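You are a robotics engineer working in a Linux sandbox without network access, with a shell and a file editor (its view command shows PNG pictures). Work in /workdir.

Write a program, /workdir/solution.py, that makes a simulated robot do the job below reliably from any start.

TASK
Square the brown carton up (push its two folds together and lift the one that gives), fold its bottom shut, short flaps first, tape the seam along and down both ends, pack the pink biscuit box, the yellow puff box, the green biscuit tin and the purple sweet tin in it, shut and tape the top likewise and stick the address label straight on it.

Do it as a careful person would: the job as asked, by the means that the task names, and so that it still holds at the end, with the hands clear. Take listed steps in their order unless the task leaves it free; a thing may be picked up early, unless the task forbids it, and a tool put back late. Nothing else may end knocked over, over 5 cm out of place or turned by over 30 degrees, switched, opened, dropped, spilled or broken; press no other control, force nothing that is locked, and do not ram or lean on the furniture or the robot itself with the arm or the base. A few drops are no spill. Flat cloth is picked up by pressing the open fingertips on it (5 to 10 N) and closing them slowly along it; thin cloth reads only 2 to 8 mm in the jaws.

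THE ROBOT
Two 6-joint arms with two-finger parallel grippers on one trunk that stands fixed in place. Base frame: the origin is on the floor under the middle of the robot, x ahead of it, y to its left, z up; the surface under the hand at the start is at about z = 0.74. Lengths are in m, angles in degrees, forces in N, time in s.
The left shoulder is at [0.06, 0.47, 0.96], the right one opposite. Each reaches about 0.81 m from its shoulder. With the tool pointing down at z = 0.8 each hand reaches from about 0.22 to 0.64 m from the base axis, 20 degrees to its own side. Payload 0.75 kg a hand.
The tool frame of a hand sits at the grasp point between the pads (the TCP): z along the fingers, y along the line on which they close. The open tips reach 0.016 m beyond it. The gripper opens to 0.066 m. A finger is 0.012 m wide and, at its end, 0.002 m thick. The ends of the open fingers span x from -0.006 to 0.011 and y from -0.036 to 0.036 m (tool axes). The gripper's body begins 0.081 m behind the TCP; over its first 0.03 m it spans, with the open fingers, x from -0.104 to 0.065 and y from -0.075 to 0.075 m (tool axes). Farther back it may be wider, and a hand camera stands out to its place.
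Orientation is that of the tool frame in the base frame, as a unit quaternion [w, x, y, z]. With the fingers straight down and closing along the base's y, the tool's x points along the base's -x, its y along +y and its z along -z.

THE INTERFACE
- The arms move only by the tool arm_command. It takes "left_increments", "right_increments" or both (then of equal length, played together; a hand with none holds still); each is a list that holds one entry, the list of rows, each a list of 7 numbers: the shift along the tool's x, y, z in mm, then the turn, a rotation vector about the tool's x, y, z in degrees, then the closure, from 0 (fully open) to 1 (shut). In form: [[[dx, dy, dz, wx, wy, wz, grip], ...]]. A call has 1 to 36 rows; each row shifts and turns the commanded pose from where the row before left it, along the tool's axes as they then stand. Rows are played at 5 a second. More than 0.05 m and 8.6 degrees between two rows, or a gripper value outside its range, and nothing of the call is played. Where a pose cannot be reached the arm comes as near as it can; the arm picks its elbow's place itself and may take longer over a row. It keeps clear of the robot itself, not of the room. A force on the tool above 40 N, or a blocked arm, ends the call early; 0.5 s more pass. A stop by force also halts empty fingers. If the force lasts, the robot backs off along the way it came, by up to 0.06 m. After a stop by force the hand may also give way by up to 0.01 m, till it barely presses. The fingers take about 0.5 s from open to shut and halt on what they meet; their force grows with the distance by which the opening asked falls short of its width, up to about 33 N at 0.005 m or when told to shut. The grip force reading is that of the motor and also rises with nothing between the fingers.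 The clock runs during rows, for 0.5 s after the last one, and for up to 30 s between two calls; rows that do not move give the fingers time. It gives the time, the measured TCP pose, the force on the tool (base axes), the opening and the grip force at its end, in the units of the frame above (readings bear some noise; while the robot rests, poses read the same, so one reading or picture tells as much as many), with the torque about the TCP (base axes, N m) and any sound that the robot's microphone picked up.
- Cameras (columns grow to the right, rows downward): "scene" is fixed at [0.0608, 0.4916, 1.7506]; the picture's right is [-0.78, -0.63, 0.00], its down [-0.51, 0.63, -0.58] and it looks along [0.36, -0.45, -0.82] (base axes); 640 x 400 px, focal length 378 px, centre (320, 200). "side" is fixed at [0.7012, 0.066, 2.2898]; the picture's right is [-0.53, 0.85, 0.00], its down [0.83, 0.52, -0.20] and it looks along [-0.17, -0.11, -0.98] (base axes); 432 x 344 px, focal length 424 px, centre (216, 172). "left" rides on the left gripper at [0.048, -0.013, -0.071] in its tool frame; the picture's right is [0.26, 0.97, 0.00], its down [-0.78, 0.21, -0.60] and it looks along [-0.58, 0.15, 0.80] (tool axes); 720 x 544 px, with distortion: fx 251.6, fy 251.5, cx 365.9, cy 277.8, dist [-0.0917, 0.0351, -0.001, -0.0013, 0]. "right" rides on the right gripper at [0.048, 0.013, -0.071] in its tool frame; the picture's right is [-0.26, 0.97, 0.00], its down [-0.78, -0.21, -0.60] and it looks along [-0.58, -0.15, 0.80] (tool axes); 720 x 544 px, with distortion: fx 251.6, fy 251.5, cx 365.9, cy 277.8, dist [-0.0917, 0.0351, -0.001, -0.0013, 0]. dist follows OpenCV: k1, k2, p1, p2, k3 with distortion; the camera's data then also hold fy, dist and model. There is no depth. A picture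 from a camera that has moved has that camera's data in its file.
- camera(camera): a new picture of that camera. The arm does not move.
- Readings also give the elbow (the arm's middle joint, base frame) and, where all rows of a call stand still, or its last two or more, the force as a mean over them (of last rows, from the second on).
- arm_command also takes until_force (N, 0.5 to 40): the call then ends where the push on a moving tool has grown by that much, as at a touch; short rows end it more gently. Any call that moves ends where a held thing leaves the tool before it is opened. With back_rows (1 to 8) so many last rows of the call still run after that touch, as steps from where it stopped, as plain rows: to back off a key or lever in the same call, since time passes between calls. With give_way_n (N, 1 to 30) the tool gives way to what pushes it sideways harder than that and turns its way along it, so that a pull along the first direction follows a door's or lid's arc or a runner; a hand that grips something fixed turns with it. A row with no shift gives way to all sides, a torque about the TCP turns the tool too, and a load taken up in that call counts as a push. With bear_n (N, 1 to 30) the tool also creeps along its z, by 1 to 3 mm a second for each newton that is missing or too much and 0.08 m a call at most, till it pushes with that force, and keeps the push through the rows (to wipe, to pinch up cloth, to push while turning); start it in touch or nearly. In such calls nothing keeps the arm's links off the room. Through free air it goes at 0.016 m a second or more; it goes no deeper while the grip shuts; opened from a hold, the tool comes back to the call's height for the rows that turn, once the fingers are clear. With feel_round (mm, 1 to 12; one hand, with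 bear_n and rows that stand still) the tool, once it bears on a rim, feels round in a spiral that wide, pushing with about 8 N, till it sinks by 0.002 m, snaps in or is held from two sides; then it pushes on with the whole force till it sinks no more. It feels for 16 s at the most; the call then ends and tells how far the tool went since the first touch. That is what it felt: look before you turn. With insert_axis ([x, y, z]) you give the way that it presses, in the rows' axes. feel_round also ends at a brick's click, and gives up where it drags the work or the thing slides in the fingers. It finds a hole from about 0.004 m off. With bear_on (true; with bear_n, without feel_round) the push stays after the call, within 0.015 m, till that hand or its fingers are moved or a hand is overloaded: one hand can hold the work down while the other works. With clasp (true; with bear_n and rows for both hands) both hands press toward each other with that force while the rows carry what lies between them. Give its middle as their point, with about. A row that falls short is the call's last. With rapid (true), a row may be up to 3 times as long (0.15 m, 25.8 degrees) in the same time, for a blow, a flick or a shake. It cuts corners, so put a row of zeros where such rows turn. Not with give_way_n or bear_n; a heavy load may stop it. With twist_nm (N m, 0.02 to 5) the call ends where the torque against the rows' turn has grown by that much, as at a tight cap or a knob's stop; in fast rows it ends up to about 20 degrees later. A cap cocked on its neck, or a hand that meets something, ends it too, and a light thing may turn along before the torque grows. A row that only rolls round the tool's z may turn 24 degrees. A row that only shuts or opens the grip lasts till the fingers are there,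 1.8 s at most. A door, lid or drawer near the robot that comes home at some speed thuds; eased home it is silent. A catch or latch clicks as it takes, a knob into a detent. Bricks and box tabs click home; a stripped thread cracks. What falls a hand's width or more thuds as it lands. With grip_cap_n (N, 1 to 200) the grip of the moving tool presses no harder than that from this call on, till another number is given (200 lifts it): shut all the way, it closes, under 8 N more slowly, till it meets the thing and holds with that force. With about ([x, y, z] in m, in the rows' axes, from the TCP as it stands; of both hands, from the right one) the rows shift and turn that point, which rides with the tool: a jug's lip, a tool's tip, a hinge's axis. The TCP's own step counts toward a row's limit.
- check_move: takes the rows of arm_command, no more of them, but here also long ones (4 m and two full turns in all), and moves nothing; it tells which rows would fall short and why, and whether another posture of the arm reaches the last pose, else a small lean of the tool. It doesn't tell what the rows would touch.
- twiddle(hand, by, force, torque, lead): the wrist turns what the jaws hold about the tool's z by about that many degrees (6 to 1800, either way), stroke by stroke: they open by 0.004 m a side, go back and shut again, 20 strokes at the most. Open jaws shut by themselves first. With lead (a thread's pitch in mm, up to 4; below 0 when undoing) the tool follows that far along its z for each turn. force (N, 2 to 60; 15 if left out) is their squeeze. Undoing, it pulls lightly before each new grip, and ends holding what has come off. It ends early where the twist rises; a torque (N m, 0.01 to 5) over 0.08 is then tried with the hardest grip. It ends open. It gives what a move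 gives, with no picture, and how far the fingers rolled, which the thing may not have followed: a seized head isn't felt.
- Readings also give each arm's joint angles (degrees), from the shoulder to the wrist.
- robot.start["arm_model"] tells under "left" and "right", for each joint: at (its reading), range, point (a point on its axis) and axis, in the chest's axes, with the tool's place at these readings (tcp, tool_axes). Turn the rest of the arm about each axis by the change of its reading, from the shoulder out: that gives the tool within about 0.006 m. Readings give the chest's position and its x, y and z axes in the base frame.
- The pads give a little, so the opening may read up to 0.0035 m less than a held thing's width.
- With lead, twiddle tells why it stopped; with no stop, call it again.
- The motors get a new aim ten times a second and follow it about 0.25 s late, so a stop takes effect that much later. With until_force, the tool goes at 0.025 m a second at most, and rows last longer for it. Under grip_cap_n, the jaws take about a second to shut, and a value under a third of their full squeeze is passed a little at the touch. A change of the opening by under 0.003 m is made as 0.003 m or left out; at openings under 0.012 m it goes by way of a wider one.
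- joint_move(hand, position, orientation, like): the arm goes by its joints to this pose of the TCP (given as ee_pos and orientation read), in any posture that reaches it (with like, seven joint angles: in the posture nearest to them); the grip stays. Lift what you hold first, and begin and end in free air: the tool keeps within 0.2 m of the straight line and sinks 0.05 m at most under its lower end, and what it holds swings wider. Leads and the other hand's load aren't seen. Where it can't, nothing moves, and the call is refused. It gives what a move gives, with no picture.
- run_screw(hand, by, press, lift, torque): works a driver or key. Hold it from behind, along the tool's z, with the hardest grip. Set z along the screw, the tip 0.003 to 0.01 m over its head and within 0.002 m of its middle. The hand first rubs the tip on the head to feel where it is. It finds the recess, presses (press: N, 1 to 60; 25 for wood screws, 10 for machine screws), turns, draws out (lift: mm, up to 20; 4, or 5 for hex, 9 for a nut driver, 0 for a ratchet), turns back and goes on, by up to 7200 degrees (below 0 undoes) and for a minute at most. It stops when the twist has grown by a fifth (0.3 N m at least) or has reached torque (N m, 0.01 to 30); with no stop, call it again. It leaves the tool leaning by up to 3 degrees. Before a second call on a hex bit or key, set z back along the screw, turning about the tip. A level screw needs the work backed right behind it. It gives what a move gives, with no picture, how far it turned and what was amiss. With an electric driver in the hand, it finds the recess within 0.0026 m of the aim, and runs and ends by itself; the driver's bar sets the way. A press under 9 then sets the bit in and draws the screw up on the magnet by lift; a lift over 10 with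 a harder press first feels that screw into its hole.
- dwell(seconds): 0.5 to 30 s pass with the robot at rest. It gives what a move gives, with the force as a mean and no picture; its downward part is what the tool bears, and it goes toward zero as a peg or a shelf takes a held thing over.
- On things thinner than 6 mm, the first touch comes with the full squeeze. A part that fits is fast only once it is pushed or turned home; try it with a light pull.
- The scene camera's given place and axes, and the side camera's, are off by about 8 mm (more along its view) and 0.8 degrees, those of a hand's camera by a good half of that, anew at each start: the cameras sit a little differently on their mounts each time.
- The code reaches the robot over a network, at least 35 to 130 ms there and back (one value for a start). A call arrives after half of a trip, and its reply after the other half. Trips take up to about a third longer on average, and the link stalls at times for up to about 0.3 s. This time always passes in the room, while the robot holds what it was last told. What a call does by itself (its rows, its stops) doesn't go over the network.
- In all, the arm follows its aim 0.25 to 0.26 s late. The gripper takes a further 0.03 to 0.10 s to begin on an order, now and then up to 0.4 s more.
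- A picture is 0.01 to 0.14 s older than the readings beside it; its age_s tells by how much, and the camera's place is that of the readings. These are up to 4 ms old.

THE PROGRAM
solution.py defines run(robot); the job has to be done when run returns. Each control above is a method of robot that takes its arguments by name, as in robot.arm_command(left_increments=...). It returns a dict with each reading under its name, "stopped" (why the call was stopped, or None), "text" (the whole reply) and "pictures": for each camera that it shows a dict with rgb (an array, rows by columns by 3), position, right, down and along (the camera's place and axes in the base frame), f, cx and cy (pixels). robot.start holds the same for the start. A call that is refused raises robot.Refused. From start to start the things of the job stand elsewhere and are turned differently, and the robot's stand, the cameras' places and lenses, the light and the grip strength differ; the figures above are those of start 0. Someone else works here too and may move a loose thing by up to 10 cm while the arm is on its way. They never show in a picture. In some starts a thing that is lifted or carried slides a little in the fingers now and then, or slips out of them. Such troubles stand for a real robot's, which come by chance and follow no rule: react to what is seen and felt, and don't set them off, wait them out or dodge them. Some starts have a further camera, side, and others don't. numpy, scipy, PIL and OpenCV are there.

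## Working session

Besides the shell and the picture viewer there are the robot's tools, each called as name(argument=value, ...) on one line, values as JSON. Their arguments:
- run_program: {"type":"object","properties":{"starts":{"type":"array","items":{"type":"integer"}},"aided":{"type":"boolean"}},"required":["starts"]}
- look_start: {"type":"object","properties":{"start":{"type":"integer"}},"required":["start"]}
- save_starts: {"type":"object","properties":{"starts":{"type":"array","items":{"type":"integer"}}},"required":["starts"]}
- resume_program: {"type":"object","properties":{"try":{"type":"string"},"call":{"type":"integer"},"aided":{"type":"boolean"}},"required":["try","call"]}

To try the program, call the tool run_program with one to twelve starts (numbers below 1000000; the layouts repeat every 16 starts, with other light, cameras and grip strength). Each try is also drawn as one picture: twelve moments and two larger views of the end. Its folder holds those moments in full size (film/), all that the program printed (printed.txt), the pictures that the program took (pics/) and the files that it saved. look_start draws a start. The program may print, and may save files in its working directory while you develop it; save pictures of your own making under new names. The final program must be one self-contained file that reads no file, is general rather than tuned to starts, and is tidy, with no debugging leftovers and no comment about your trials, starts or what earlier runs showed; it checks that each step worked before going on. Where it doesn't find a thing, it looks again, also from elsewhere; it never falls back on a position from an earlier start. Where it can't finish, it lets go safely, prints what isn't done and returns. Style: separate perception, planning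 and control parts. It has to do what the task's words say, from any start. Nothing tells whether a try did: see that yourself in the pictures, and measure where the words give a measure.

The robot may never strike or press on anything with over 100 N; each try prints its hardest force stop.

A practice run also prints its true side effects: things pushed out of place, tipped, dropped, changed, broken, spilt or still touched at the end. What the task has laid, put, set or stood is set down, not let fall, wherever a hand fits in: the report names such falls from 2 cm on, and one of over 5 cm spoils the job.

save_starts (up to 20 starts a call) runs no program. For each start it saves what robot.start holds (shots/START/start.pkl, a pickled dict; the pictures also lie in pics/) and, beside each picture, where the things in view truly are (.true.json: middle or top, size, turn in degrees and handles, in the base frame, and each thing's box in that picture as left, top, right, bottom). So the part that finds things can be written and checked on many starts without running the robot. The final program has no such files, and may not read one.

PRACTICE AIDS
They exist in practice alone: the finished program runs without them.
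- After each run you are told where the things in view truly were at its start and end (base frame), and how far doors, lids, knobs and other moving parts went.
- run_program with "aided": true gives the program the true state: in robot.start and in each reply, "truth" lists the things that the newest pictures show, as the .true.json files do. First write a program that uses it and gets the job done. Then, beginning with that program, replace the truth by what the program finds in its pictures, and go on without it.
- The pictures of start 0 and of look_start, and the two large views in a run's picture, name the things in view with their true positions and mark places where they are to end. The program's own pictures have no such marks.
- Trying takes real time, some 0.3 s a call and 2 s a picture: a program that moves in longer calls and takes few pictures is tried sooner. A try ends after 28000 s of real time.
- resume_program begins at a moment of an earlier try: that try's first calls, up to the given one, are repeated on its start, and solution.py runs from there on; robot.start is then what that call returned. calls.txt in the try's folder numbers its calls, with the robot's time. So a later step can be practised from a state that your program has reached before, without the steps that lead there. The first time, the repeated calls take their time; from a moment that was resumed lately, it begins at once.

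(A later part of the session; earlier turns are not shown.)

```bash
cd /workdir/dev; cat q41.py; python3 q41.py 108 | cut -c1-200; grep -n "HALF_LENGTH.*=" a_geom.py b_*.py | head -3
```

```text
import glob,re,sys
for d in sorted(glob.glob('/workdir/runs/[01]*/log.txt')):
    L=open(d).read()
    if 'roller ' not in L or d.split('/')[3][:3]<sys.argv[1]: continue
    for part in L.split('> run_tape')[1:]:
        R=[l.split('roller ')[1].split() for l in part.split('\n  > ')[0].split('\n') if l.startswith('    roller')]
        if len(R)<12: continue
        P=[tuple(map(int,r[0].split(',')))+(r[1],r[2],r[4] if len(r)>4 else '') for r in R]
        k=next((i for i,p in enumerate(P) if p[1]>-115 and i>3),None)
        print(d.split('/')[3][:3],d.split('/')[3][9:],'|'.join(f"{p[1]},{p[2]} {p[3]} {p[4][2:]} {p[5]}" for p in P[k-4:k+5]))
108 117 -130,-34 p-76 1.6 |-125,-43 p-70 2.4 R|-126,-42 p-70 3.7 |-127,-25 p-75 4.2 R|-82,39 p-58 1.6 |-102,16 p-38 1.6 |-98,16 p-36 1.6 R|-87,15 p-30 1.6 R|-38,16 p-26 1.6 R
108 117 -133,-31 p-75 1.6 |-126,-40 p-70 2.4 R|-127,-39 p-71 3.7 |-126,-25 p-75 4.7 R|-80,44 p-60 1.6 |-101,18 p-38 1.6 |-93,16 p-37 1.6 R|-83,16 p-31 1.6 R|-39,16 p-26 1.6 R
108 121 -133,-35 p-76 1.8 |-126,-36 p-73 2.1 R|-126,-36 p-73 3.0 |-126,-26 p-76 3.7 R|-91,37 p-57 1.8 |-106,15 p-38 1.8 |-105,16 p-36 1.8 R|-86,15 p-31 1.8 R|-41,15 p-26 1.8 R
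108 121 -131,-33 p-76 1.8 |-126,-43 p-71 2.4 R|-127,-42 p-71 3.4 SRSR|-127,-30 p-74 4.3 R|-85,40 p-58 1.8 |-104,16 p-39 1.8 |-96,16 p-38 1.8 R|-87,15 p-31 1.8 R|-39,15 p-26 1.8 R
108 122 -136,-35 p-76 1.8 |-126,-38 p-72 1.8 R|-127,-31 p-73 2.2 R|-127,-14 p-78 2.2 R|-108,30 p-50 1.8 |-105,18 p-38 1.8 |-107,15 p-34 1.8 R|-104,15 p-28 1.8 |-44,15 p-25 1.8 RR
108 122 -135,-32 p-75 1.8 |-125,-35 p-73 1.8 R|-125,-31 p-73 2.2 R|-126,-18 p-77 2.2 |-104,32 p-51 1.8 |-106,21 p-38 1.8 |-99,15 p-36 1.8 R|-87,15 p-30 1.8 R|-43,15 p-25 1.8 R
108 123 -131,-35 p-76 1.7 |-126,-38 p-73 1.7 R|-127,-39 p-72 2.3 |-127,-24 p-76 2.6 R|-100,30 p-53 1.7 |-104,16 p-37 1.7 R|-96,16 p-36 1.7 |-88,16 p-30 1.7 |-43,15 p-25 1.7 RR
108 123 -132,-31 p-75 1.7 |-126,-35 p-72 1.7 R|-125,-30 p-73 2.3 R|-126,-15 p-77 2.6 R|-101,36 p-53 1.7 |-104,23 p-38 1.7 |-94,16 p-36 1.7 R|-83,16 p-31 1.7 R|-39,16 p-25 1.7 R
108 124 -133,-35 p-76 1.7 |-126,-37 p-72 2.0 R|-126,-38 p-72 2.9 |-126,-22 p-76 3.5 R|-92,38 p-56 1.7 |-104,17 p-39 1.7 |-103,16 p-35 1.7 R|-86,16 p-31 1.7 |-40,16 p-26 1.7 RR
108 125 -134,-32 p-76 1.7 |-126,-35 p-73 1.7 R|-127,-35 p-72 2.4 R|-126,-18 p-78 2.8 |-98,34 p-53 1.7 R|-102,19 p-38 1.7 |-96,16 p-36 1.7 |-85,15 p-30 1.7 R|-43,15 p-25 1.7 R
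108 125 -128,-34 p-76 1.7 |-124,-43 p-71 2.0 R|-124,-43 p-71 3.2 |-125,-28 p-75 3.9 R|-86,34 p-57 1.7 |-101,15 p-38 1.7 |-97,15 p-37 1.7 R|-86,15 p-31 1.7 R|-41,15 p-26 1.7 R
108 126 -135,-35 p-76 1.8 |-127,-39 p-72 1.8 R|-127,-34 p-73 2.4 R|-126,-17 p-77 2.7 |-103,34 p-53 1.8 |-101,17 p-39 1.8 |-96,17 p-37 1.8 R|-87,16 p-31 1.8 |-42,16 p-26 1.8 RR
108 126 -128,-35 p-76 1.8 |-126,-43 p-71 2.0 R|-126,-45 p-70 3.1 |-127,-30 p-74 4.0 R|-86,32 p-57 1.8 |-100,16 p-39 1.8 |-96,16 p-37 1.8 R|-87,16 p-31 1.8 |-40,16 p-26 1.8 RR
108 15 -132,-33 p-77 1.8 |-126,-39 p-73 2.0 R|-126,-35 p-73 2.4 R|-126,-20 p-78 2.6 |-104,30 p-52 1.8 |-108,16 p-38 1.8 |-106,15 p-35 1.8 R|-105,15 p-28 1.8 |-41,15 p-26 1.8 RR
108 15 -134,-35 p-76 1.8 |-125,-39 p-72 2.0 R|-126,-37 p-72 2.6 |-126,-21 p-77 3.0 R|-100,34 p-54 1.8 |-106,17 p-38 1.8 |-98,16 p-37 1.8 R|-87,15 p-31 1.8 |-38,15 p-26 1.8 RR
148 322 -135,-30 p-76 1.8 |-126,-38 p-71 2.4 R|-126,-35 p-71 3.6 |-127,-23 p-75 4.7 R|-84,46 p-59 1.8 |-102,21 p-39 1.8 |-95,16 p-37 1.8 R|-86,16 p-31 1.8 R|-42,16 p-25 1.8 R
148 322 -134,-32 p-77 1.8 |-125,-40 p-71 2.4 R|-126,-38 p-71 3.6 |-126,-24 p-75 4.7 R|-84,41 p-59 1.8 |-103,16 p-39 1.8 |-100,15 p-36 1.8 R|-85,15 p-31 1.8 |-41,15 p-26 1.8 
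148 325 -131,-32 p-76 1.7 |-125,-47 p-69 2.8 R|-127,-40 p-70 4.3 |-126,-25 p-75 5.5 R|-73,48 p-62 1.7 |-103,15 p-38 1.7 |-98,16 p-36 1.7 R|-81,16 p-31 1.7 R|-40,16 p-25 1.7 R
148 325 -131,-31 p-76 1.7 |-126,-46 p-68 3.2 R|-126,-40 p-70 4.7 SRSR|-126,-28 p-74 6.2 R|-69,51 p-63 1.7 |-102,16 p-38 1.7 |-93,17 p-37 1.7 R|-84,16 p-30 1.7 R|-38,16 p-26 1.7 R
148 327 -134,-34 p-76 1.7 |-126,-41 p-71 2.4 R|-126,-40 p-71 3.8 |-126,-22 p-76 4.6 R|-81,41 p-60 1.7 R|-102,16 p-39 1.7 |-97,16 p-37 1.7 |-86,15 p-31 1.7 R|-40,15 p-26 1.7 R
148 327 -130,-35 p-76 1.7 |-126,-54 p-67 3.2 RSR|-125,-43 p-70 4.6 SR|-126,-31 p-74 5.9 R|-61,43 p-65 1.7 |-92,17 p-41 1.7 |-91,17 p-40 1.7 |-84,17 p-32 1.7 |-44,17 p-26 1.7 SR
148 327 -133,-27 p-77 1.7 |-127,-39 p-70 2.6 R|-126,-37 p-71 3.8 |-128,-27 p-75 4.7 R|-79,46 p-60 1.7 |-99,19 p-39 1.7 |-95,17 p-38 1.7 R|-82,17 p-32 1.7 R|-36,16 p-27 1.7 R
148 328 -134,-31 p-76 1.7 |-126,-45 p-69 2.6 R|-126,-40 p-70 3.9 |-126,-25 p-75 5.3 R|-74,47 p-62 1.9 |-104,15 p-38 1.7 |-104,15 p-35 1.9 R|-87,15 p-30 1.7 |-41,15 p-26 1.7 R
148 328 -136,-30 p-75 1.7 |-126,-36 p-72 2.2 R|-127,-35 p-71 3.6 R|-127,-24 p-75 4.5 |-85,44 p-59 1.9 |-105,19 p-38 1.7 |-98,16 p-36 1.7 R|-85,16 p-31 1.7 R|-42,16 p-25 1.7 R
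148 328 -134,-31 p-75 1.7 |-126,-47 p-68 2.8 RSR|-126,-42 p-69 4.3 SR|-126,-28 p-74 5.6 R|-72,49 p-62 1.9 |-105,16 p-38 1.9 |-98,16 p-37 1.9 R|-88,15 p-30 1.7 R|-41,15 p-25 1.7 R
149 322 -134,-28 p-77 1.8 |-126,-38 p-71 2.4 R|-127,-37 p-71 3.6 |-126,-20 p-76 4.7 R|-83,45 p-59 1.8 |-103,19 p-38 1.8 |-95,16 p-37 1.8 R|-84,16 p-31 1.8 R|-42,16 p-25 1.8 R
b_vision.py:9:CARD, FLAP, HALF_LENGTH, HALF_WIDTH, HALF_HEIGHT, SHORT_DROP = 0.0035, 0.075, 0.11, 0.075, 0.048, 0.004
```

```bash
cd /workdir/dev; ./mk final; python3 /tmp/lint.py; awk 'length>120' ../solution.py | wc -l; cp ../solution.py final_150.py; mkdir -p bak6; cp a_geom.py b_vision.py b_zplan.py c_control.py d_job.py z_run.py bak6/; diff final_147.py final_150.py; grep -c harness ../solution.py
```

```text
unused top-level: []
undefined: []
['                trial = overlap(best + step)', '                if trial > score:', '                    score, best = trial, best + step', '        trial = vias + chance.normal(size=(chance.choice([1, 2]), 6)) * spread * (chance.random((2, 6)) < 0.5)', '        if cost(trial) < least:', '            vias, least = trial, cost(trial)', '                self.pop_open(*next(self.squeezes))', '    def pop_open(self, opening, force):', '                print(f"Trouble in trying to {what}: {trouble}")', '            print("Not done:", "; ".join(what for what, _ in steps[number:]))', '    print("The carton is packed, taped and labelled.")']
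0
1935,1937c1935,1937
<         along_seam((0.01, -25, 9), (0.06, -22, 9), (0.094, -12, 9))
<         roll(0.03, 0, 0, (0.105, top + 0.005, -5), (wall + 0.008, top + 0.003, 30, 9))
<         along_end(1, (0.014, -0.003, 35, 0), (0.008, -0.006, 35, 0), (0, -0.007, 35, 7), (0, -0.014, 32, 7),
---
>         along_seam((0.01, -25, 9), (0.06, -22, 9), (0.1, -12, 9))
>         roll(0.03, 0, 0, (0.11, top + 0.005, -5), (wall + 0.008, top + 0.003, 30, 9))
>         along_end(1, (0.014, -0.002, 35, 0), (0.008, -0.004, 35, 0), (0, -0.005, 35, 7), (0, -0.014, 32, 7),
0
```

run_program(starts=[330,331,332,333,334,335,336,337,338,339])

```text
start 330: the program ran to its end; ended at 931 s after 561 calls; force stops 0; side effects: none; picture: runs/150_start330/film.png
truly, at the start (base frame, m): brown carton middle [0.45, 0.045, 0.742], turned -90.0 degrees; pink biscuit box middle [0.356, 0.342, 0.766], turned -11.0 degrees; brown carton inside top [0.407, 0.045, 0.818], turned -90.0 degrees; yellow puff box middle [0.374, 0.436, 0.766], turned -11.0 degrees; green biscuit tin middle [0.462, 0.322, 0.766], turned -11.0 degrees; purple sweet tin middle [0.48, 0.416, 0.766], turned -11.0 degrees; address label middle [0.654, -0.345, 0.815], turned -90.0 degrees; brown carton front bottom flap middle [0.363, 0.045, 0.742], turned to 0.0 degrees (shut 90.0, open 0.0); brown carton back bottom flap middle [0.363, -0.105, 0.751], turned to 0.0 degrees (shut 90.0, open 0.0); brown carton left bottom flap middle [0.367, 0.08, 0.748], turned to 0.0 degrees (shut 90.0, open 0.0); order board middle [0.409, 0.381, 0.744], turned -11.0 degrees; brown carton left wall middle [0.45, 0.08, 0.748], turned to 2.0 degrees (shut 90.0, open 0.0); brown carton back wall middle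 [0.449, -0.105, 0.751], turned to 178.0 degrees (shut 90.0, open 0.0); brown carton left top flap middle [0.532, 0.08, 0.748], turned to 0.0 degrees (shut 90.0, open 0.0); brown carton front top flap middle [0.536, 0.045, 0.742], turned to 0.0 degrees (shut 90.0, open 0.0); brown carton back top flap middle [0.536, -0.105, 0.751], turned to 0.0 degrees (shut 90.0, open 0.0)
truly, at the end (base frame, m): brown carton middle [0.447, 0.019, 0.79], turned -37.0 degrees; pink biscuit box middle [0.429, -0.016, 0.765], turned -37.0 degrees; brown carton inside top [0.401, -0.042, 0.748], turned -37.0 degrees; yellow puff box middle [0.385, -0.071, 0.765], turned -36.0 degrees; green biscuit tin middle [0.426, -0.021, 0.802], turned 43.0 degrees; purple sweet tin middle [0.389, -0.071, 0.802], turned 42.0 degrees; address label middle [0.388, -0.066, 0.84], turned 52.0 degrees; blue tape gun middle [0.456, -0.378, 0.769], turned 8.0 degrees; order board middle [0.409, 0.381, 0.744], turned -11.0 degrees; brown carton back top flap middle [0.383, -0.077, 0.838], turned to 90.4 degrees (shut 90.0, open 0.0); brown carton right top flap middle [0.462, -0.09, 0.83], turned to 96.6 degrees (shut 90.0, open 0.0); brown carton back wall middle [0.36, -0.108, 0.79], turned to 92.6 degrees (shut 90.0, open 0.0); brown carton right wall middle [0.493, -0.111, 0.79], turned to 87.4 degrees (shut 90.0, open 0.0); label feeder middle [0.68, -0.345, 0.777], turned -90.0 degrees; brown carton front top flap middle [0.424, -0.011, 0.838], turned to 90.4 degrees (shut 90.0, open 0.0); brown carton back bottom flap middle [0.383, -0.077, 0.742], turned to 90.0 degrees (shut 90.0, open 0.0)
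truly, parts that move: brown carton front bottom flap turns from 90 (shut) to 0 (open) degrees: 0 at the start, -1.2 to 90.5 on the way, 90 at the end; brown carton back bottom flap turns from 90 (shut) to 0 (open) degrees: 0 at the start, -0.8 to 90.5 on the way, 90 at the end; brown carton left bottom flap turns from 90 (shut) to 0 (open) degrees: 0 at the start, -0.1 to 164.9 on the way, 89.7 at the end; brown carton left wall turns from 90 (shut) to 0 (open) degrees: 2 at the start, 2 to 135 on the way, 87.4 at the end; brown carton back wall turns from 90 (shut) to 0 (open) degrees: 178 at the start, 45 to 178 on the way, 92.6 at the end; brown carton left top flap turns from 90 (shut) to 0 (open) degrees: 0 at the start, 0 to 164.1 on the way, 96.1 at the end; brown carton front top flap turns from 90 (shut) to 0 (open) degrees: 0 at the start, -68.4 to 90.5 on the way, 90.4 at the end; brown carton back top flap turns from 90 (shut) to 0 (open) degrees: 0 at the start, -73.9 to 90.5 on the way, 90.4 at the end
The carton is packed, taped and labelled.

start 331: the program ran to its end; ended at 981 s after 592 calls; force stops 0; side effects: none; picture: runs/150_start331/film.png
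truly, at the start (base frame, m): brown carton middle [0.397, -0.093, 0.742], turned -82.0 degrees; pink biscuit box middle [0.44, 0.286, 0.766], turned 80.0 degrees; brown carton inside top [0.355, -0.098, 0.818], turned -82.0 degrees; yellow puff box middle [0.346, 0.304, 0.766], turned 80.0 degrees; green biscuit tin middle [0.46, 0.392, 0.766], turned 80.0 degrees; purple sweet tin middle [0.365, 0.41, 0.766], turned 80.0 degrees; address label middle [0.575, -0.398, 0.815], turned -90.0 degrees; order board middle [0.401, 0.339, 0.744], turned 80.0 degrees; brown carton left bottom flap middle [0.31, -0.069, 0.748], turned to 0.0 degrees (shut 90.0, open 0.0); brown carton front bottom flap middle [0.311, -0.104, 0.742], turned to 0.0 degrees (shut 90.0, open 0.0); brown carton left wall middle [0.392, -0.058, 0.748], turned to 2.0 degrees (shut 90.0, open 0.0); brown carton left top flap middle [0.474, -0.047, 0.748], turned to 0.0 degrees (shut 90.0, open 0.0); brown carton front top flap middle [0.482, -0.081, 0.742], turned to 0.0 degrees (shut 90.0, open 0.0); brown carton back bottom flap middle [0.332, -0.253, 0.751], turned to 0.0 degrees (shut 90.0, open 0.0); brown carton back wall middle [0.417, -0.241, 0.751], turned to 178.0 degrees (shut 90.0, open 0.0); brown carton back top flap middle [0.503, -0.229, 0.751], turned to 0.0 degrees (shut 90.0, open 0.0)
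truly, at the end (base frame, m): brown carton middle [0.451, 0.021, 0.79], turned -40.0 degrees; pink biscuit box middle [0.424, -0.01, 0.765], turned 139.0 degrees; brown carton inside top [0.401, -0.037, 0.748], turned -40.0 degrees; yellow puff box middle [0.381, -0.066, 0.765], turned 141.0 degrees; green biscuit tin middle [0.427, -0.016, 0.802], turned 131.0 degrees; purple sweet tin middle [0.391, -0.06, 0.802], turned 132.0 degrees; address label middle [0.386, -0.061, 0.84], turned 52.0 degrees; order board middle [0.401, 0.339, 0.744], turned 80.0 degrees; blue tape gun middle [0.361, -0.471, 0.769], turned 9.0 degrees; label feeder middle [0.601, -0.398, 0.777], turned -90.0 degrees; brown carton right top flap middle [0.459, -0.088, 0.829], turned to 97.4 degrees (shut 90.0, open 0.0); brown carton back top flap middle [0.381, -0.071, 0.838], turned to 90.5 degrees (shut 90.0, open 0.0); brown carton back wall middle [0.357, -0.1, 0.79], turned to 92.5 degrees (shut 90.0, open 0.0); brown carton right wall middle [0.489, -0.111, 0.79], turned to 87.5 degrees (shut 90.0, open 0.0); brown carton front top flap middle [0.426, -0.008, 0.838], turned to 90.4 degrees (shut 90.0, open 0.0); brown carton back bottom flap middle [0.381, -0.071, 0.742], turned to 90.0 degrees (shut 90.0, open 0.0)
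truly, parts that move: brown carton left bottom flap turns from 90 (shut) to 0 (open) degrees: 0 at the start, -1.1 to 164.3 on the way, 89.7 at the end; brown carton front bottom flap turns from 90 (shut) to 0 (open) degrees: 0 at the start, -0.4 to 90.5 on the way, 90 at the end; brown carton left wall turns from 90 (shut) to 0 (open) degrees: 2 at the start, 2 to 135 on the way, 87.5 at the end; brown carton left top flap turns from 90 (shut) to 0 (open) degrees: 0 at the start, 0 to 162.4 on the way, 95.5 at the end; brown carton front top flap turns from 90 (shut) to 0 (open) degrees: 0 at the start, -68.9 to 90.5 on the way, 90.4 at the end; brown carton back bottom flap turns from 90 (shut) to 0 (open) degrees: 0 at the start, -0.2 to 90.5 on the way, 90 at the end; brown carton back wall turns from 90 (shut) to 0 (open) degrees: 178 at the start, 45 to 178 on the way, 92.5 at the end; brown carton back top flap turns from 90 (shut) to 0 (open) degrees: 0 at the start, -67.1 to 90.5 on the way, 90.5 at the end
Trouble in trying to square the carton up: the fingertips meet nothing
The carton is packed, taped and labelled.

start 332: the program ran to its end; ended at 900 s after 566 calls; force stops 0; side effects: none; picture: runs/150_start332/film.png
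truly, at the start (base frame, m): brown carton middle [0.423, -0.004, 0.742], turned -90.0 degrees; pink biscuit box middle [0.319, 0.374, 0.766], turned -38.0 degrees; brown carton inside top [0.381, -0.004, 0.818], turned -90.0 degrees; yellow puff box middle [0.378, 0.449, 0.766], turned -38.0 degrees; green biscuit tin middle [0.403, 0.307, 0.766], turned -38.0 degrees; purple sweet tin middle [0.463, 0.382, 0.766], turned -38.0 degrees; address label middle [0.619, -0.403, 0.815], turned -93.0 degrees; brown carton left bottom flap middle [0.34, 0.031, 0.748], turned to 0.0 degrees (shut 90.0, open 0.0); brown carton front bottom flap middle [0.336, -0.004, 0.742], turned to 0.0 degrees (shut 90.0, open 0.0); brown carton left wall middle [0.423, 0.031, 0.748], turned to 2.0 degrees (shut 90.0, open 0.0); brown carton back bottom flap middle [0.336, -0.154, 0.751], turned to 0.0 degrees (shut 90.0, open 0.0); order board middle [0.384, 0.383, 0.744], turned -38.0 degrees; brown carton back wall middle [0.422, -0.154, 0.751], turned to 178.0 degrees (shut 90.0, open 0.0); brown carton left top flap middle [0.505, 0.031, 0.748], turned to 0.0 degrees (shut 90.0, open 0.0); brown carton front top flap middle [0.509, -0.004, 0.742], turned to 0.0 degrees (shut 90.0, open 0.0); brown carton back top flap middle [0.509, -0.154, 0.751], turned to 0.0 degrees (shut 90.0, open 0.0)
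truly, at the end (base frame, m): brown carton middle [0.456, 0.019, 0.79], turned -38.0 degrees; pink biscuit box middle [0.43, -0.013, 0.765], turned -38.0 degrees; brown carton inside top [0.408, -0.041, 0.748], turned -38.0 degrees; yellow puff box middle [0.388, -0.067, 0.765], turned -38.0 degrees; green biscuit tin middle [0.432, -0.021, 0.802], turned 12.0 degrees; purple sweet tin middle [0.396, -0.07, 0.802], turned 10.0 degrees; address label middle [0.388, -0.062, 0.84], turned 53.0 degrees; blue tape gun middle [0.404, -0.422, 0.769], turned 8.0 degrees; order board middle [0.384, 0.383, 0.744], turned -38.0 degrees; brown carton right top flap middle [0.468, -0.09, 0.83], turned to 95.9 degrees (shut 90.0, open 0.0); brown carton back top flap middle [0.389, -0.075, 0.838], turned to 90.4 degrees (shut 90.0, open 0.0); brown carton back wall middle [0.366, -0.105, 0.79], turned to 92.5 degrees (shut 90.0, open 0.0); brown carton right wall middle [0.499, -0.113, 0.79], turned to 87.5 degrees (shut 90.0, open 0.0); label feeder middle [0.645, -0.404, 0.777], turned -93.0 degrees; brown carton front top flap middle [0.432, -0.011, 0.838], turned to 90.4 degrees (shut 90.0, open 0.0); brown carton back bottom flap middle [0.389, -0.075, 0.742], turned to 90.0 degrees (shut 90.0, open 0.0)
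truly, parts that move: brown carton left bottom flap turns from 90 (shut) to 0 (open) degrees: 0 at the start, 0 to 163.9 on the way, 89.7 at the end; brown carton front bottom flap turns from 90 (shut) to 0 (open) degrees: 0 at the start, 0 to 90.5 on the way, 90 at the end; brown carton left wall turns from 90 (shut) to 0 (open) degrees: 2 at the start, 2 to 135 on the way, 87.5 at the end; brown carton back bottom flap turns from 90 (shut) to 0 (open) degrees: 0 at the start, 0 to 90.5 on the way, 90 at the end; brown carton back wall turns from 90 (shut) to 0 (open) degrees: 178 at the start, 45 to 178 on the way, 92.5 at the end; brown carton left top flap turns from 90 (shut) to 0 (open) degrees: 0 at the start, 0 to 162.7 on the way, 95.7 at the end; brown carton front top flap turns from 90 (shut) to 0 (open) degrees: 0 at the start, -67.2 to 90.5 on the way, 90.4 at the end; brown carton back top flap turns from 90 (shut) to 0 (open) degrees: 0 at the start, -72.1 to 90.5 on the way, 90.4 at the end
The carton is packed, taped and labelled.

start 333: the program ran to its end; ended at 915 s after 557 calls; force stops 0; side effects: none; picture: runs/150_start333/film.png
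truly, at the start (base frame, m): brown carton middle [0.436, -0.028, 0.742], turned -121.0 degrees; pink biscuit box middle [0.422, 0.458, 0.766], turned -158.0 degrees; brown carton inside top [0.4, -0.007, 0.818], turned -121.0 degrees; yellow puff box middle [0.458, 0.369, 0.766], turned -158.0 degrees; green biscuit tin middle [0.322, 0.417, 0.766], turned -158.0 degrees; purple sweet tin middle [0.358, 0.328, 0.766], turned -158.0 degrees; address label middle [0.619, -0.408, 0.815], turned -88.0 degrees; brown carton front bottom flap middle [0.362, 0.016, 0.742], turned to 0.0 degrees (shut 90.0, open 0.0); order board middle [0.399, 0.397, 0.744], turned -158.0 degrees; brown carton left bottom flap middle [0.383, 0.044, 0.748], turned to 0.0 degrees (shut 90.0, open 0.0); brown carton left wall middle [0.454, 0.002, 0.748], turned to 2.0 degrees (shut 90.0, open 0.0); brown carton back bottom flap middle [0.286, -0.113, 0.751], turned to 0.0 degrees (shut 90.0, open 0.0); brown carton back wall middle [0.36, -0.157, 0.751], turned to 178.0 degrees (shut 90.0, open 0.0); brown carton left top flap middle [0.525, -0.04, 0.748], turned to 0.0 degrees (shut 90.0, open 0.0); brown carton front top flap middle [0.511, -0.072, 0.742], turned to 0.0 degrees (shut 90.0, open 0.0); brown carton back top flap middle [0.435, -0.201, 0.751], turned to 0.0 degrees (shut 90.0, open 0.0)
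truly, at the end (base frame, m): brown carton middle [0.451, 0.025, 0.79], turned -39.0 degrees; pink biscuit box middle [0.427, -0.006, 0.765], turned -39.0 degrees; brown carton inside top [0.403, -0.034, 0.748], turned -39.0 degrees; yellow puff box middle [0.384, -0.063, 0.765], turned -41.0 degrees; green biscuit tin middle [0.427, -0.013, 0.802], turned -108.0 degrees; purple sweet tin middle [0.388, -0.06, 0.802], turned -108.0 degrees; address label middle [0.383, -0.057, 0.84], turned 51.0 degrees; blue tape gun middle [0.411, -0.425, 0.769], turned 9.0 degrees; order board middle [0.399, 0.397, 0.744], turned -158.0 degrees; brown carton right top flap middle [0.461, -0.084, 0.831], turned to 95.1 degrees (shut 90.0, open 0.0); brown carton back top flap middle [0.383, -0.068, 0.838], turned to 90.4 degrees (shut 90.0, open 0.0); brown carton back wall middle [0.359, -0.098, 0.79], turned to 92.5 degrees (shut 90.0, open 0.0); brown carton right wall middle [0.492, -0.107, 0.79], turned to 87.5 degrees (shut 90.0, open 0.0); label feeder middle [0.646, -0.407, 0.777], turned -88.0 degrees; brown carton left top flap middle [0.349, 0.011, 0.831], turned to 94.0 degrees (shut 90.0, open 0.0); brown carton front top flap middle [0.427, -0.005, 0.838], turned to 90.4 degrees (shut 90.0, open 0.0)
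truly, parts that move: brown carton front bottom flap turns from 90 (shut) to 0 (open) degrees: 0 at the start, -1.5 to 90.5 on the way, 90 at the end; brown carton left bottom flap turns from 90 (shut) to 0 (open) degrees: 0 at the start, -0.7 to 163.7 on the way, 89.7 at the end; brown carton left wall turns from 90 (shut) to 0 (open) degrees: 2 at the start, 2 to 135 on the way, 87.5 at the end; brown carton back bottom flap turns from 90 (shut) to 0 (open) degrees: 0 at the start, -1.5 to 90.5 on the way, 90 at the end; brown carton back wall turns from 90 (shut) to 0 (open) degrees: 178 at the start, 45 to 178 on the way, 92.5 at the end; brown carton left top flap turns from 90 (shut) to 0 (open) degrees: 0 at the start, 0 to 162 on the way, 94 at the end; brown carton front top flap turns from 90 (shut) to 0 (open) degrees: 0 at the start, -69 to 90.4 on the way, 90.4 at the end; brown carton back top flap turns from 90 (shut) to 0 (open) degrees: 0 at the start, -69.8 to 90.5 on the way, 90.4 at the end
The carton is packed, taped and labelled.

start 334: the program ran to its end; ended at 946 s after 567 calls; force stops 0; side effects: none; picture: runs/150_start334/film.png
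truly, at the start (base frame, m): brown carton middle [0.433, 0.021, 0.742], turned -81.0 degrees; pink biscuit box middle [0.411, 0.399, 0.766], turned -103.0 degrees; brown carton inside top [0.391, 0.014, 0.818], turned -81.0 degrees; yellow puff box middle [0.505, 0.377, 0.766], turned -103.0 degrees; green biscuit tin middle [0.387, 0.293, 0.766], turned -103.0 degrees; purple sweet tin middle [0.481, 0.272, 0.766], turned -103.0 degrees; address label middle [0.669, -0.38, 0.815], turned -92.0 degrees; brown carton left bottom flap middle [0.346, 0.042, 0.748], turned to 0.0 degrees (shut 90.0, open 0.0); brown carton front bottom flap middle [0.348, 0.007, 0.742], turned to 0.0 degrees (shut 90.0, open 0.0); brown carton back bottom flap middle [0.372, -0.141, 0.751], turned to 0.0 degrees (shut 90.0, open 0.0); order board middle [0.448, 0.344, 0.744], turned -103.0 degrees; brown carton left wall middle [0.427, 0.055, 0.748], turned to 2.0 degrees (shut 90.0, open 0.0); brown carton back wall middle [0.457, -0.127, 0.751], turned to 178.0 degrees (shut 90.0, open 0.0); brown carton left top flap middle [0.508, 0.069, 0.748], turned to 0.0 degrees (shut 90.0, open 0.0); brown carton front top flap middle [0.518, 0.035, 0.742], turned to 0.0 degrees (shut 90.0, open 0.0); brown carton back top flap middle [0.542, -0.113, 0.751], turned to 0.0 degrees (shut 90.0, open 0.0)
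truly, at the end (base frame, m): brown carton middle [0.447, 0.024, 0.79], turned -39.0 degrees; pink biscuit box middle [0.423, -0.01, 0.765], turned -40.0 degrees; brown carton inside top [0.398, -0.036, 0.748], turned -39.0 degrees; yellow puff box middle [0.379, -0.062, 0.765], turned -40.0 degrees; green biscuit tin middle [0.425, -0.013, 0.802], turned -52.0 degrees; purple sweet tin middle [0.385, -0.061, 0.802], turned -50.0 degrees; address label middle [0.38, -0.062, 0.84], turned 51.0 degrees; blue tape gun middle [0.461, -0.375, 0.769], turned 8.0 degrees; order board middle [0.448, 0.344, 0.744], turned -103.0 degrees; brown carton right top flap middle [0.457, -0.086, 0.829], turned to 97.1 degrees (shut 90.0, open 0.0); brown carton back top flap middle [0.379, -0.07, 0.838], turned to 90.4 degrees (shut 90.0, open 0.0); brown carton back wall middle [0.354, -0.099, 0.79], turned to 92.4 degrees (shut 90.0, open 0.0); brown carton right wall middle [0.487, -0.108, 0.79], turned to 87.6 degrees (shut 90.0, open 0.0); label feeder middle [0.695, -0.381, 0.777], turned -92.0 degrees; brown carton front top flap middle [0.423, -0.006, 0.838], turned to 90.4 degrees (shut 90.0, open 0.0); brown carton left top flap middle [0.344, 0.01, 0.831], turned to 94.5 degrees (shut 90.0, open 0.0)
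truly, parts that move: brown carton left bottom flap turns from 90 (shut) to 0 (open) degrees: 0 at the start, 0 to 164.8 on the way, 89.7 at the end; brown carton front bottom flap turns from 90 (shut) to 0 (open) degrees: 0 at the start, -0.5 to 90.5 on the way, 90 at the end; brown carton back bottom flap turns from 90 (shut) to 0 (open) degrees: 0 at the start, -0.6 to 90.5 on the way, 90 at the end; brown carton left wall turns from 90 (shut) to 0 (open) degrees: 2 at the start, 2 to 135 on the way, 87.6 at the end; brown carton back wall turns from 90 (shut) to 0 (open) degrees: 178 at the start, 45 to 178 on the way, 92.4 at the end; brown carton left top flap turns from 90 (shut) to 0 (open) degrees: 0 at the start, 0 to 166.4 on the way, 94.5 at the end; brown carton front top flap turns from 90 (shut) to 0 (open) degrees: 0 at the start, -68.9 to 90.4 on the way, 90.4 at the end; brown carton back top flap turns from 90 (shut) to 0 (open) degrees: 0 at the start, -71.7 to 90.5 on the way, 90.4 at the end
The carton is packed, taped and labelled.

start 335: the program ran to its end; ended at 932 s after 634 calls; force stops 2, the hardest at 40 N; side effects: none; picture: runs/150_start335/film.png
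truly, at the start (base frame, m): brown carton middle [0.478, 0.012, 0.742], turned -100.0 degrees; pink biscuit box middle [0.376, 0.378, 0.766], turned -80.0 degrees; brown carton inside top [0.437, 0.019, 0.818], turned -100.0 degrees; yellow puff box middle [0.471, 0.394, 0.766], turned -80.0 degrees; green biscuit tin middle [0.394, 0.271, 0.766], turned -80.0 degrees; purple sweet tin middle [0.489, 0.288, 0.766], turned -80.0 degrees; address label middle [0.667, -0.483, 0.815], turned -92.0 degrees; brown carton back bottom flap middle [0.367, -0.12, 0.751], turned to 0.0 degrees (shut 90.0, open 0.0); order board middle [0.431, 0.341, 0.744], turned -80.0 degrees; brown carton front bottom flap middle [0.393, 0.027, 0.742], turned to 0.0 degrees (shut 90.0, open 0.0); brown carton left bottom flap middle [0.403, 0.061, 0.748], turned to 0.0 degrees (shut 90.0, open 0.0); brown carton back wall middle [0.452, -0.136, 0.751], turned to 178.0 degrees (shut 90.0, open 0.0); brown carton left wall middle [0.484, 0.047, 0.748], turned to 2.0 degrees (shut 90.0, open 0.0); brown carton back top flap middle [0.537, -0.151, 0.751], turned to 0.0 degrees (shut 90.0, open 0.0); brown carton front top flap middle [0.563, -0.003, 0.742], turned to 0.0 degrees (shut 90.0, open 0.0); brown carton left top flap middle [0.566, 0.032, 0.748], turned to 0.0 degrees (shut 90.0, open 0.0)
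truly, at the end (base frame, m): brown carton middle [0.365, -0.157, 0.79], turned -43.0 degrees; pink biscuit box middle [0.349, -0.181, 0.765], turned -43.0 degrees; brown carton inside top [0.313, -0.213, 0.748], turned -43.0 degrees; yellow puff box middle [0.304, -0.211, 0.764], turned -43.0 degrees; green biscuit tin middle [0.344, -0.197, 0.802], turned -33.0 degrees; purple sweet tin middle [0.405, -0.23, 0.775], turned 133.0 degrees; address label middle [0.667, -0.483, 0.815], turned -92.0 degrees; brown carton right top flap middle [0.368, -0.267, 0.83], turned to 96.1 degrees (shut 90.0, open 0.0); brown carton back top flap middle [0.265, -0.273, 0.876], turned to 0.8 degrees (shut 90.0, open 0.0); brown carton right wall middle [0.397, -0.291, 0.79], turned to 87.5 degrees (shut 90.0, open 0.0); brown carton front top flap middle [0.373, -0.148, 0.874], turned to -18.6 degrees (shut 90.0, open 0.0); brown carton back wall middle [0.265, -0.274, 0.79], turned to 92.5 degrees (shut 90.0, open 0.0); order board middle [0.431, 0.341, 0.744], turned -80.0 degrees; brown carton right bottom flap middle [0.368, -0.267, 0.745], turned to 89.7 degrees (shut 90.0, open 0.0); blue tape gun middle [0.461, -0.472, 0.769], turned 9.0 degrees; brown carton left top flap middle [0.261, -0.164, 0.842], turned to 77.6 degrees (shut 90.0, open 0.0)
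truly, parts that move: brown carton back bottom flap turns from 90 (shut) to 0 (open) degrees: 0 at the start, -0.7 to 90.5 on the way, 90 at the end; brown carton front bottom flap turns from 90 (shut) to 0 (open) degrees: 0 at the start, -1 to 90.5 on the way, 90 at the end; brown carton left bottom flap turns from 90 (shut) to 0 (open) degrees: 0 at the start, -0.2 to 168.1 on the way, 89.7 at the end; brown carton back wall turns from 90 (shut) to 0 (open) degrees: 178 at the start, 45 to 178 on the way, 92.5 at the end; brown carton left wall turns from 90 (shut) to 0 (open) degrees: 2 at the start, 2 to 135 on the way, 87.5 at the end; brown carton back top flap turns from 90 (shut) to 0 (open) degrees: 0 at the start, -72.1 to 26.6 on the way, 0.8 at the end; brown carton front top flap turns from 90 (shut) to 0 (open) degrees: 0 at the start, -71.3 to 0.8 on the way, -18.6 at the end; brown carton left top flap turns from 90 (shut) to 0 (open) degrees: 0 at the start, 0 to 131.3 on the way, 77.6 at the end
Trouble in trying to pack the yellow puff box: stopped in row 10 (left hand): the held thing left the tool; the commanded pose is now the measured one
Trouble in trying to pack the green biscuit tin: stopped in row 5 (left hand): the held thing left the tool; the commanded pose is now the measured one
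Trouble in trying to fold the long flaps of the top: stopped in row 4 (right hand): the force on the tool passed its limit at 40 N (the readings are from after the stop); the commanded pose is now the measured one
Trouble in trying to fold the long flaps of the top: a long flap stands open
Trouble in trying to fold the long flaps of the top: stopped in row 4 (right hand): the force on the tool passed its limit at 40 N (the readings are from after the stop); the commanded pose is now the measured one
Trouble in trying to fold the long flaps of the top: a long flap stands open
Not done: fold the long flaps of the top; tape the top; stick the label on; take the hands away

start 336: the program ran to its end; ended at 936 s after 568 calls; force stops 0; side effects: none; picture: runs/150_start336/film.png
truly, at the start (base frame, m): brown carton middle [0.378, -0.036, 0.742], turned -94.0 degrees; pink biscuit box middle [0.341, 0.322, 0.766], turned -27.0 degrees; brown carton inside top [0.336, -0.033, 0.818], turned -94.0 degrees; yellow puff box middle [0.384, 0.407, 0.766], turned -27.0 degrees; green biscuit tin middle [0.437, 0.273, 0.766], turned -27.0 degrees; purple sweet tin middle [0.481, 0.358, 0.766], turned -27.0 degrees; address label middle [0.613, -0.431, 0.815], turned -90.0 degrees; order board middle [0.403, 0.344, 0.744], turned -27.0 degrees; brown carton left wall middle [0.381, -0.001, 0.748], turned to 2.0 degrees (shut 90.0, open 0.0); brown carton front bottom flap middle [0.292, -0.029, 0.742], turned to 0.0 degrees (shut 90.0, open 0.0); brown carton left bottom flap middle [0.299, 0.005, 0.748], turned to 0.0 degrees (shut 90.0, open 0.0); brown carton back wall middle [0.367, -0.186, 0.751], turned to 178.0 degrees (shut 90.0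, open 0.0); brown carton back bottom flap middle [0.281, -0.179, 0.751], turned to 0.0 degrees (shut 90.0, open 0.0); brown carton front top flap middle [0.464, -0.043, 0.742], turned to 0.0 degrees (shut 90.0, open 0.0); brown carton left top flap middle [0.463, -0.007, 0.748], turned to 0.0 degrees (shut 90.0, open 0.0); brown carton back top flap middle [0.453, -0.192, 0.751], turned to 0.0 degrees (shut 90.0, open 0.0)
truly, at the end (base frame, m): brown carton middle [0.45, 0.018, 0.79], turned -39.0 degrees; pink biscuit box middle [0.427, -0.016, 0.765], turned -39.0 degrees; yellow puff box middle [0.382, -0.069, 0.765], turned -39.0 degrees; green biscuit tin middle [0.426, -0.023, 0.802], turned 25.0 degrees; purple sweet tin middle [0.388, -0.072, 0.802], turned 25.0 degrees; address label middle [0.383, -0.065, 0.84], turned 52.0 degrees; blue tape gun middle [0.404, -0.424, 0.769], turned 10.0 degrees; order board middle [0.403, 0.344, 0.744], turned -27.0 degrees; brown carton right top flap middle [0.461, -0.091, 0.831], turned to 95.1 degrees (shut 90.0, open 0.0); brown carton back top flap middle [0.383, -0.076, 0.838], turned to 90.4 degrees (shut 90.0, open 0.0); brown carton back wall middle [0.359, -0.106, 0.79], turned to 92.5 degrees (shut 90.0, open 0.0); brown carton right wall middle [0.492, -0.114, 0.79], turned to 87.5 degrees (shut 90.0, open 0.0); label feeder middle [0.639, -0.431, 0.777], turned -90.0 degrees; brown carton front top flap middle [0.426, -0.012, 0.838], turned to 90.4 degrees (shut 90.0, open 0.0); brown carton back bottom flap middle [0.383, -0.076, 0.742], turned to 90.0 degrees (shut 90.0, open 0.0); brown carton left top flap middle [0.347, 0.003, 0.831], turned to 95.0 degrees (shut 90.0, open 0.0)
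truly, parts that move: brown carton left wall turns from 90 (shut) to 0 (open) degrees: 2 at the start, 2 to 135 on the way, 87.5 at the end; brown carton front bottom flap turns from 90 (shut) to 0 (open) degrees: 0 at the start, 0 to 90.5 on the way, 90 at the end; brown carton left bottom flap turns from 90 (shut) to 0 (open) degrees: 0 at the start, 0 to 168 on the way, 89.7 at the end; brown carton back wall turns from 90 (shut) to 0 (open) degrees: 178 at the start, 45 to 178 on the way, 92.5 at the end; brown carton back bottom flap turns from 90 (shut) to 0 (open) degrees: 0 at the start, 0 to 90.5 on the way, 90 at the end; brown carton front top flap turns from 90 (shut) to 0 (open) degrees: 0 at the start, -68.1 to 90.4 on the way, 90.4 at the end; brown carton left top flap turns from 90 (shut) to 0 (open) degrees: 0 at the start, 0 to 164.2 on the way, 95 at the end; brown carton back top flap turns from 90 (shut) to 0 (open) degrees: 0 at the start, -70.4 to 90.5 on the way, 90.4 at the end
The carton is packed, taped and labelled.

start 337: the program ran to its end; ended at 925 s after 580 calls; force stops 0; side effects: none; picture: runs/150_start337/film.png
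truly, at the start (base frame, m): brown carton middle [0.481, 0.003, 0.742], turned -82.0 degrees; pink biscuit box middle [0.494, 0.38, 0.766], turned 162.0 degrees; brown carton inside top [0.439, -0.003, 0.818], turned -82.0 degrees; yellow puff box middle [0.465, 0.289, 0.766], turned 162.0 degrees; green biscuit tin middle [0.391, 0.413, 0.766], turned 162.0 degrees; purple sweet tin middle [0.362, 0.322, 0.766], turned 162.0 degrees; address label middle [0.674, -0.299, 0.815], turned -92.0 degrees; brown carton left bottom flap middle [0.394, 0.026, 0.748], turned to 0.0 degrees (shut 90.0, open 0.0); brown carton front bottom flap middle [0.395, -0.01, 0.742], turned to 0.0 degrees (shut 90.0, open 0.0); order board middle [0.437, 0.348, 0.744], turned 162.0 degrees; brown carton left wall middle [0.475, 0.038, 0.748], turned to 2.0 degrees (shut 90.0, open 0.0); brown carton back bottom flap middle [0.417, -0.158, 0.751], turned to 0.0 degrees (shut 90.0, open 0.0); brown carton right bottom flap middle [0.426, -0.192, 0.744], turned to -0.0 degrees (shut 90.0, open 0.0); brown carton back wall middle [0.502, -0.145, 0.751], turned to 178.0 degrees (shut 90.0, open 0.0); brown carton left top flap middle [0.557, 0.05, 0.748], turned to 0.0 degrees (shut 90.0, open 0.0); brown carton right wall middle [0.507, -0.18, 0.744], turned to 2.0 degrees (shut 90.0, open 0.0)
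truly, at the end (base frame, m): brown carton middle [0.441, 0.022, 0.79], turned -39.0 degrees; pink biscuit box middle [0.415, -0.01, 0.765], turned 142.0 degrees; brown carton inside top [0.393, -0.038, 0.748], turned -39.0 degrees; yellow puff box middle [0.375, -0.066, 0.765], turned 141.0 degrees; green biscuit tin middle [0.419, -0.016, 0.802], turned -146.0 degrees; purple sweet tin middle [0.379, -0.066, 0.802], turned -146.0 degrees; address label middle [0.38, -0.062, 0.84], turned 51.0 degrees; blue tape gun middle [0.457, -0.372, 0.769], turned 11.0 degrees; order board middle [0.437, 0.348, 0.744], turned 162.0 degrees; brown carton right top flap middle [0.452, -0.088, 0.829], turned to 97.5 degrees (shut 90.0, open 0.0); brown carton back top flap middle [0.374, -0.072, 0.838], turned to 90.4 degrees (shut 90.0, open 0.0); brown carton back wall middle [0.35, -0.102, 0.79], turned to 92.5 degrees (shut 90.0, open 0.0); brown carton right wall middle [0.483, -0.11, 0.79], turned to 87.5 degrees (shut 90.0, open 0.0); brown carton front top flap middle [0.417, -0.008, 0.838], turned to 90.5 degrees (shut 90.0, open 0.0); brown carton back bottom flap middle [0.374, -0.072, 0.742], turned to 90.0 degrees (shut 90.0, open 0.0); brown carton left top flap middle [0.339, 0.007, 0.829], turned to 97.5 degrees (shut 90.0, open 0.0)
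truly, parts that move: brown carton left bottom flap turns from 90 (shut) to 0 (open) degrees: 0 at the start, 0 to 165.6 on the way, 89.7 at the end; brown carton front bottom flap turns from 90 (shut) to 0 (open) degrees: 0 at the start, -0.7 to 90.8 on the way, 90 at the end; brown carton left wall turns from 90 (shut) to 0 (open) degrees: 2 at the start, 2 to 135 on the way, 87.5 at the end; brown carton back bottom flap turns from 90 (shut) to 0 (open) degrees: 0 at the start, -0.2 to 90.9 on the way, 90 at the end; brown carton right bottom flap turns from 90 (shut) to 0 (open) degrees: -0 at the start, -1 to 171.9 on the way, 89.7 at the end; brown carton back wall turns from 90 (shut) to 0 (open) degrees: 178 at the start, 45 to 178 on the way, 92.5 at the end; brown carton left top flap turns from 90 (shut) to 0 (open) degrees: 0 at the start, 0 to 164.1 on the way, 97.5 at the end; brown carton right wall turns from 90 (shut) to 0 (open) degrees: 2 at the start, 2 to 135 on the way, 87.5 at the end
The carton is packed, taped and labelled.

start 338: the program ran to its end; ended at 967 s after 583 calls; force stops 0; side effects: none; picture: runs/150_start338/film.png
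truly, at the start (base frame, m): brown carton middle [0.45, 0.045, 0.742], turned -90.0 degrees; pink biscuit box middle [0.372, 0.39, 0.766], turned -90.0 degrees; brown carton inside top [0.407, 0.045, 0.818], turned -90.0 degrees; yellow puff box middle [0.468, 0.39, 0.766], turned -90.0 degrees; green biscuit tin middle [0.372, 0.282, 0.766], turned -90.0 degrees; purple sweet tin middle [0.468, 0.282, 0.766], turned -90.0 degrees; address label middle [0.654, -0.345, 0.815], turned -90.0 degrees; order board middle [0.42, 0.345, 0.744], turned -90.0 degrees; brown carton back bottom flap middle [0.363, -0.105, 0.751], turned to 0.0 degrees (shut 90.0, open 0.0); brown carton left bottom flap middle [0.367, 0.08, 0.748], turned to 0.0 degrees (shut 90.0, open 0.0); brown carton front bottom flap middle [0.363, 0.045, 0.742], turned to 0.0 degrees (shut 90.0, open 0.0); brown carton left wall middle [0.45, 0.08, 0.748], turned to 2.0 degrees (shut 90.0, open 0.0); brown carton right bottom flap middle [0.367, -0.14, 0.744], turned to -0.0 degrees (shut 90.0, open 0.0); brown carton back wall middle [0.449, -0.105, 0.751], turned to 178.0 degrees (shut 90.0, open 0.0); brown carton left top flap middle [0.532, 0.08, 0.748], turned to 0.0 degrees (shut 90.0, open 0.0); brown carton right wall middle [0.449, -0.14, 0.744], turned to 2.0 degrees (shut 90.0, open 0.0)
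truly, at the end (base frame, m): brown carton middle [0.449, 0.017, 0.79], turned -39.0 degrees; pink biscuit box middle [0.425, -0.016, 0.765], turned -39.0 degrees; brown carton inside top [0.402, -0.043, 0.748], turned -39.0 degrees; yellow puff box middle [0.383, -0.07, 0.765], turned -39.0 degrees; green biscuit tin middle [0.426, -0.023, 0.802], turned -40.0 degrees; purple sweet tin middle [0.387, -0.071, 0.802], turned -39.0 degrees; address label middle [0.385, -0.067, 0.84], turned 51.0 degrees; blue tape gun middle [0.469, -0.373, 0.769], turned 8.0 degrees; order board middle [0.42, 0.345, 0.744], turned -90.0 degrees; brown carton right top flap middle [0.461, -0.092, 0.832], turned to 93.9 degrees (shut 90.0, open 0.0); brown carton back top flap middle [0.382, -0.077, 0.838], turned to 90.4 degrees (shut 90.0, open 0.0); brown carton back wall middle [0.358, -0.107, 0.79], turned to 92.4 degrees (shut 90.0, open 0.0); brown carton right wall middle [0.491, -0.115, 0.79], turned to 87.6 degrees (shut 90.0, open 0.0); label feeder middle [0.68, -0.345, 0.777], turned -90.0 degrees; brown carton front top flap middle [0.426, -0.013, 0.838], turned to 90.2 degrees (shut 90.0, open 0.0); brown carton back bottom flap middle [0.382, -0.077, 0.742], turned to 90.0 degrees (shut 90.0, open 0.0)
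truly, parts that move: brown carton back bottom flap turns from 90 (shut) to 0 (open) degrees: 0 at the start, -1.8 to 90.5 on the way, 90 at the end; brown carton left bottom flap turns from 90 (shut) to 0 (open) degrees: 0 at the start, -0.1 to 163.3 on the way, 89.7 at the end; brown carton front bottom flap turns from 90 (shut) to 0 (open) degrees: 0 at the start, -1.5 to 90.5 on the way, 90 at the end; brown carton left wall turns from 90 (shut) to 0 (open) degrees: 2 at the start, 2 to 135 on the way, 87.6 at the end; brown carton right bottom flap turns from 90 (shut) to 0 (open) degrees: -0 at the start, -0.4 to 164.9 on the way, 89.7 at the end; brown carton back wall turns from 90 (shut) to 0 (open) degrees: 178 at the start, 45 to 178 on the way, 92.4 at the end; brown carton left top flap turns from 90 (shut) to 0 (open) degrees: 0 at the start, 0 to 164.1 on the way, 94.2 at the end; brown carton right wall turns from 90 (shut) to 0 (open) degrees: 2 at the start, 2 to 135 on the way, 87.6 at the end
Trouble in trying to stick the label on: the label is not seen on the carton
The carton is packed, taped and labelled.

start 339: the program ran to its end; ended at 1059 s after 637 calls; force stops 0; side effects: none; picture: runs/150_start339/film.png
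truly, at the start (base frame, m): brown carton middle [0.458, 0.082, 0.742], turned -90.0 degrees; pink biscuit box middle [0.493, 0.305, 0.766], turned 55.0 degrees; brown carton inside top [0.416, 0.082, 0.818], turned -90.0 degrees; yellow puff box middle [0.414, 0.36, 0.766], turned 55.0 degrees; green biscuit tin middle [0.555, 0.393, 0.766], turned 55.0 degrees; purple sweet tin middle [0.477, 0.448, 0.766], turned 55.0 degrees; address label middle [0.666, -0.426, 0.815], turned -98.0 degrees; brown carton back bottom flap middle [0.372, -0.068, 0.751], turned to 0.0 degrees (shut 90.0, open 0.0); brown carton front bottom flap middle [0.372, 0.082, 0.742], turned to 0.0 degrees (shut 90.0, open 0.0); brown carton back wall middle [0.458, -0.068, 0.751], turned to 178.0 degrees (shut 90.0, open 0.0); brown carton left bottom flap middle [0.376, 0.117, 0.748], turned to 0.0 degrees (shut 90.0, open 0.0); brown carton left wall middle [0.458, 0.117, 0.748], turned to 2.0 degrees (shut 90.0, open 0.0); brown carton back top flap middle [0.544, -0.068, 0.751], turned to 0.0 degrees (shut 90.0, open 0.0); brown carton front top flap middle [0.545, 0.082, 0.742], turned to 0.0 degrees (shut 90.0, open 0.0); brown carton left top flap middle [0.541, 0.117, 0.748], turned to 0.0 degrees (shut 90.0, open 0.0); order board middle [0.479, 0.369, 0.744], turned 55.0 degrees
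truly, at the end (base frame, m): brown carton middle [0.449, 0.014, 0.79], turned -40.0 degrees; pink biscuit box middle [0.427, -0.018, 0.765], turned 139.0 degrees; brown carton inside top [0.4, -0.045, 0.748], turned -40.0 degrees; yellow puff box middle [0.379, -0.07, 0.765], turned 140.0 degrees; green biscuit tin middle [0.424, -0.024, 0.802], turned 105.0 degrees; purple sweet tin middle [0.385, -0.069, 0.802], turned 111.0 degrees; address label middle [0.39, -0.069, 0.84], turned 49.0 degrees; blue tape gun middle [0.467, -0.402, 0.769], turned 10.0 degrees; order board middle [0.479, 0.369, 0.744], turned 55.0 degrees; brown carton right top flap middle [0.458, -0.096, 0.83], turned to 96.3 degrees (shut 90.0, open 0.0); brown carton back top flap middle [0.38, -0.078, 0.838], turned to 90.4 degrees (shut 90.0, open 0.0); brown carton back wall middle [0.355, -0.108, 0.79], turned to 92.6 degrees (shut 90.0, open 0.0); brown carton right wall middle [0.488, -0.119, 0.79], turned to 87.4 degrees (shut 90.0, open 0.0); brown carton front top flap middle [0.424, -0.015, 0.838], turned to 90.4 degrees (shut 90.0, open 0.0); brown carton back bottom flap middle [0.38, -0.078, 0.742], turned to 90.0 degrees (shut 90.0, open 0.0); brown carton left top flap middle [0.346, 0.002, 0.83], turned to 96.7 degrees (shut 90.0, open 0.0)
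truly, parts that move: brown carton back bottom flap turns from 90 (shut) to 0 (open) degrees: 0 at the start, 0 to 90.5 on the way, 90 at the end; brown carton front bottom flap turns from 90 (shut) to 0 (open) degrees: 0 at the start, 0 to 90.5 on the way, 90 at the end; brown carton back wall turns from 90 (shut) to 0 (open) degrees: 178 at the start, 45 to 178 on the way, 92.6 at the end; brown carton left bottom flap turns from 90 (shut) to 0 (open) degrees: 0 at the start, -0.1 to 168.5 on the way, 89.7 at the end; brown carton left wall turns from 90 (shut) to 0 (open) degrees: 2 at the start, 2 to 135 on the way, 87.4 at the end; brown carton back top flap turns from 90 (shut) to 0 (open) degrees: 0 at the start, -71.9 to 90.5 on the way, 90.4 at the end; brown carton front top flap turns from 90 (shut) to 0 (open) degrees: 0 at the start, -69.8 to 90.5 on the way, 90.4 at the end; brown carton left top flap turns from 90 (shut) to 0 (open) degrees: 0 at the start, 0 to 164.1 on the way, 96.7 at the end
Trouble in trying to pack the purple sweet tin: stopped in row 5 (left hand): the held thing left the tool; the commanded pose is now the measured one
Trouble in trying to tape the top: stopped in row 4 (right hand): the held thing left the tool; the commanded pose is now the measured one
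The carton is packed, taped and labelled.
```

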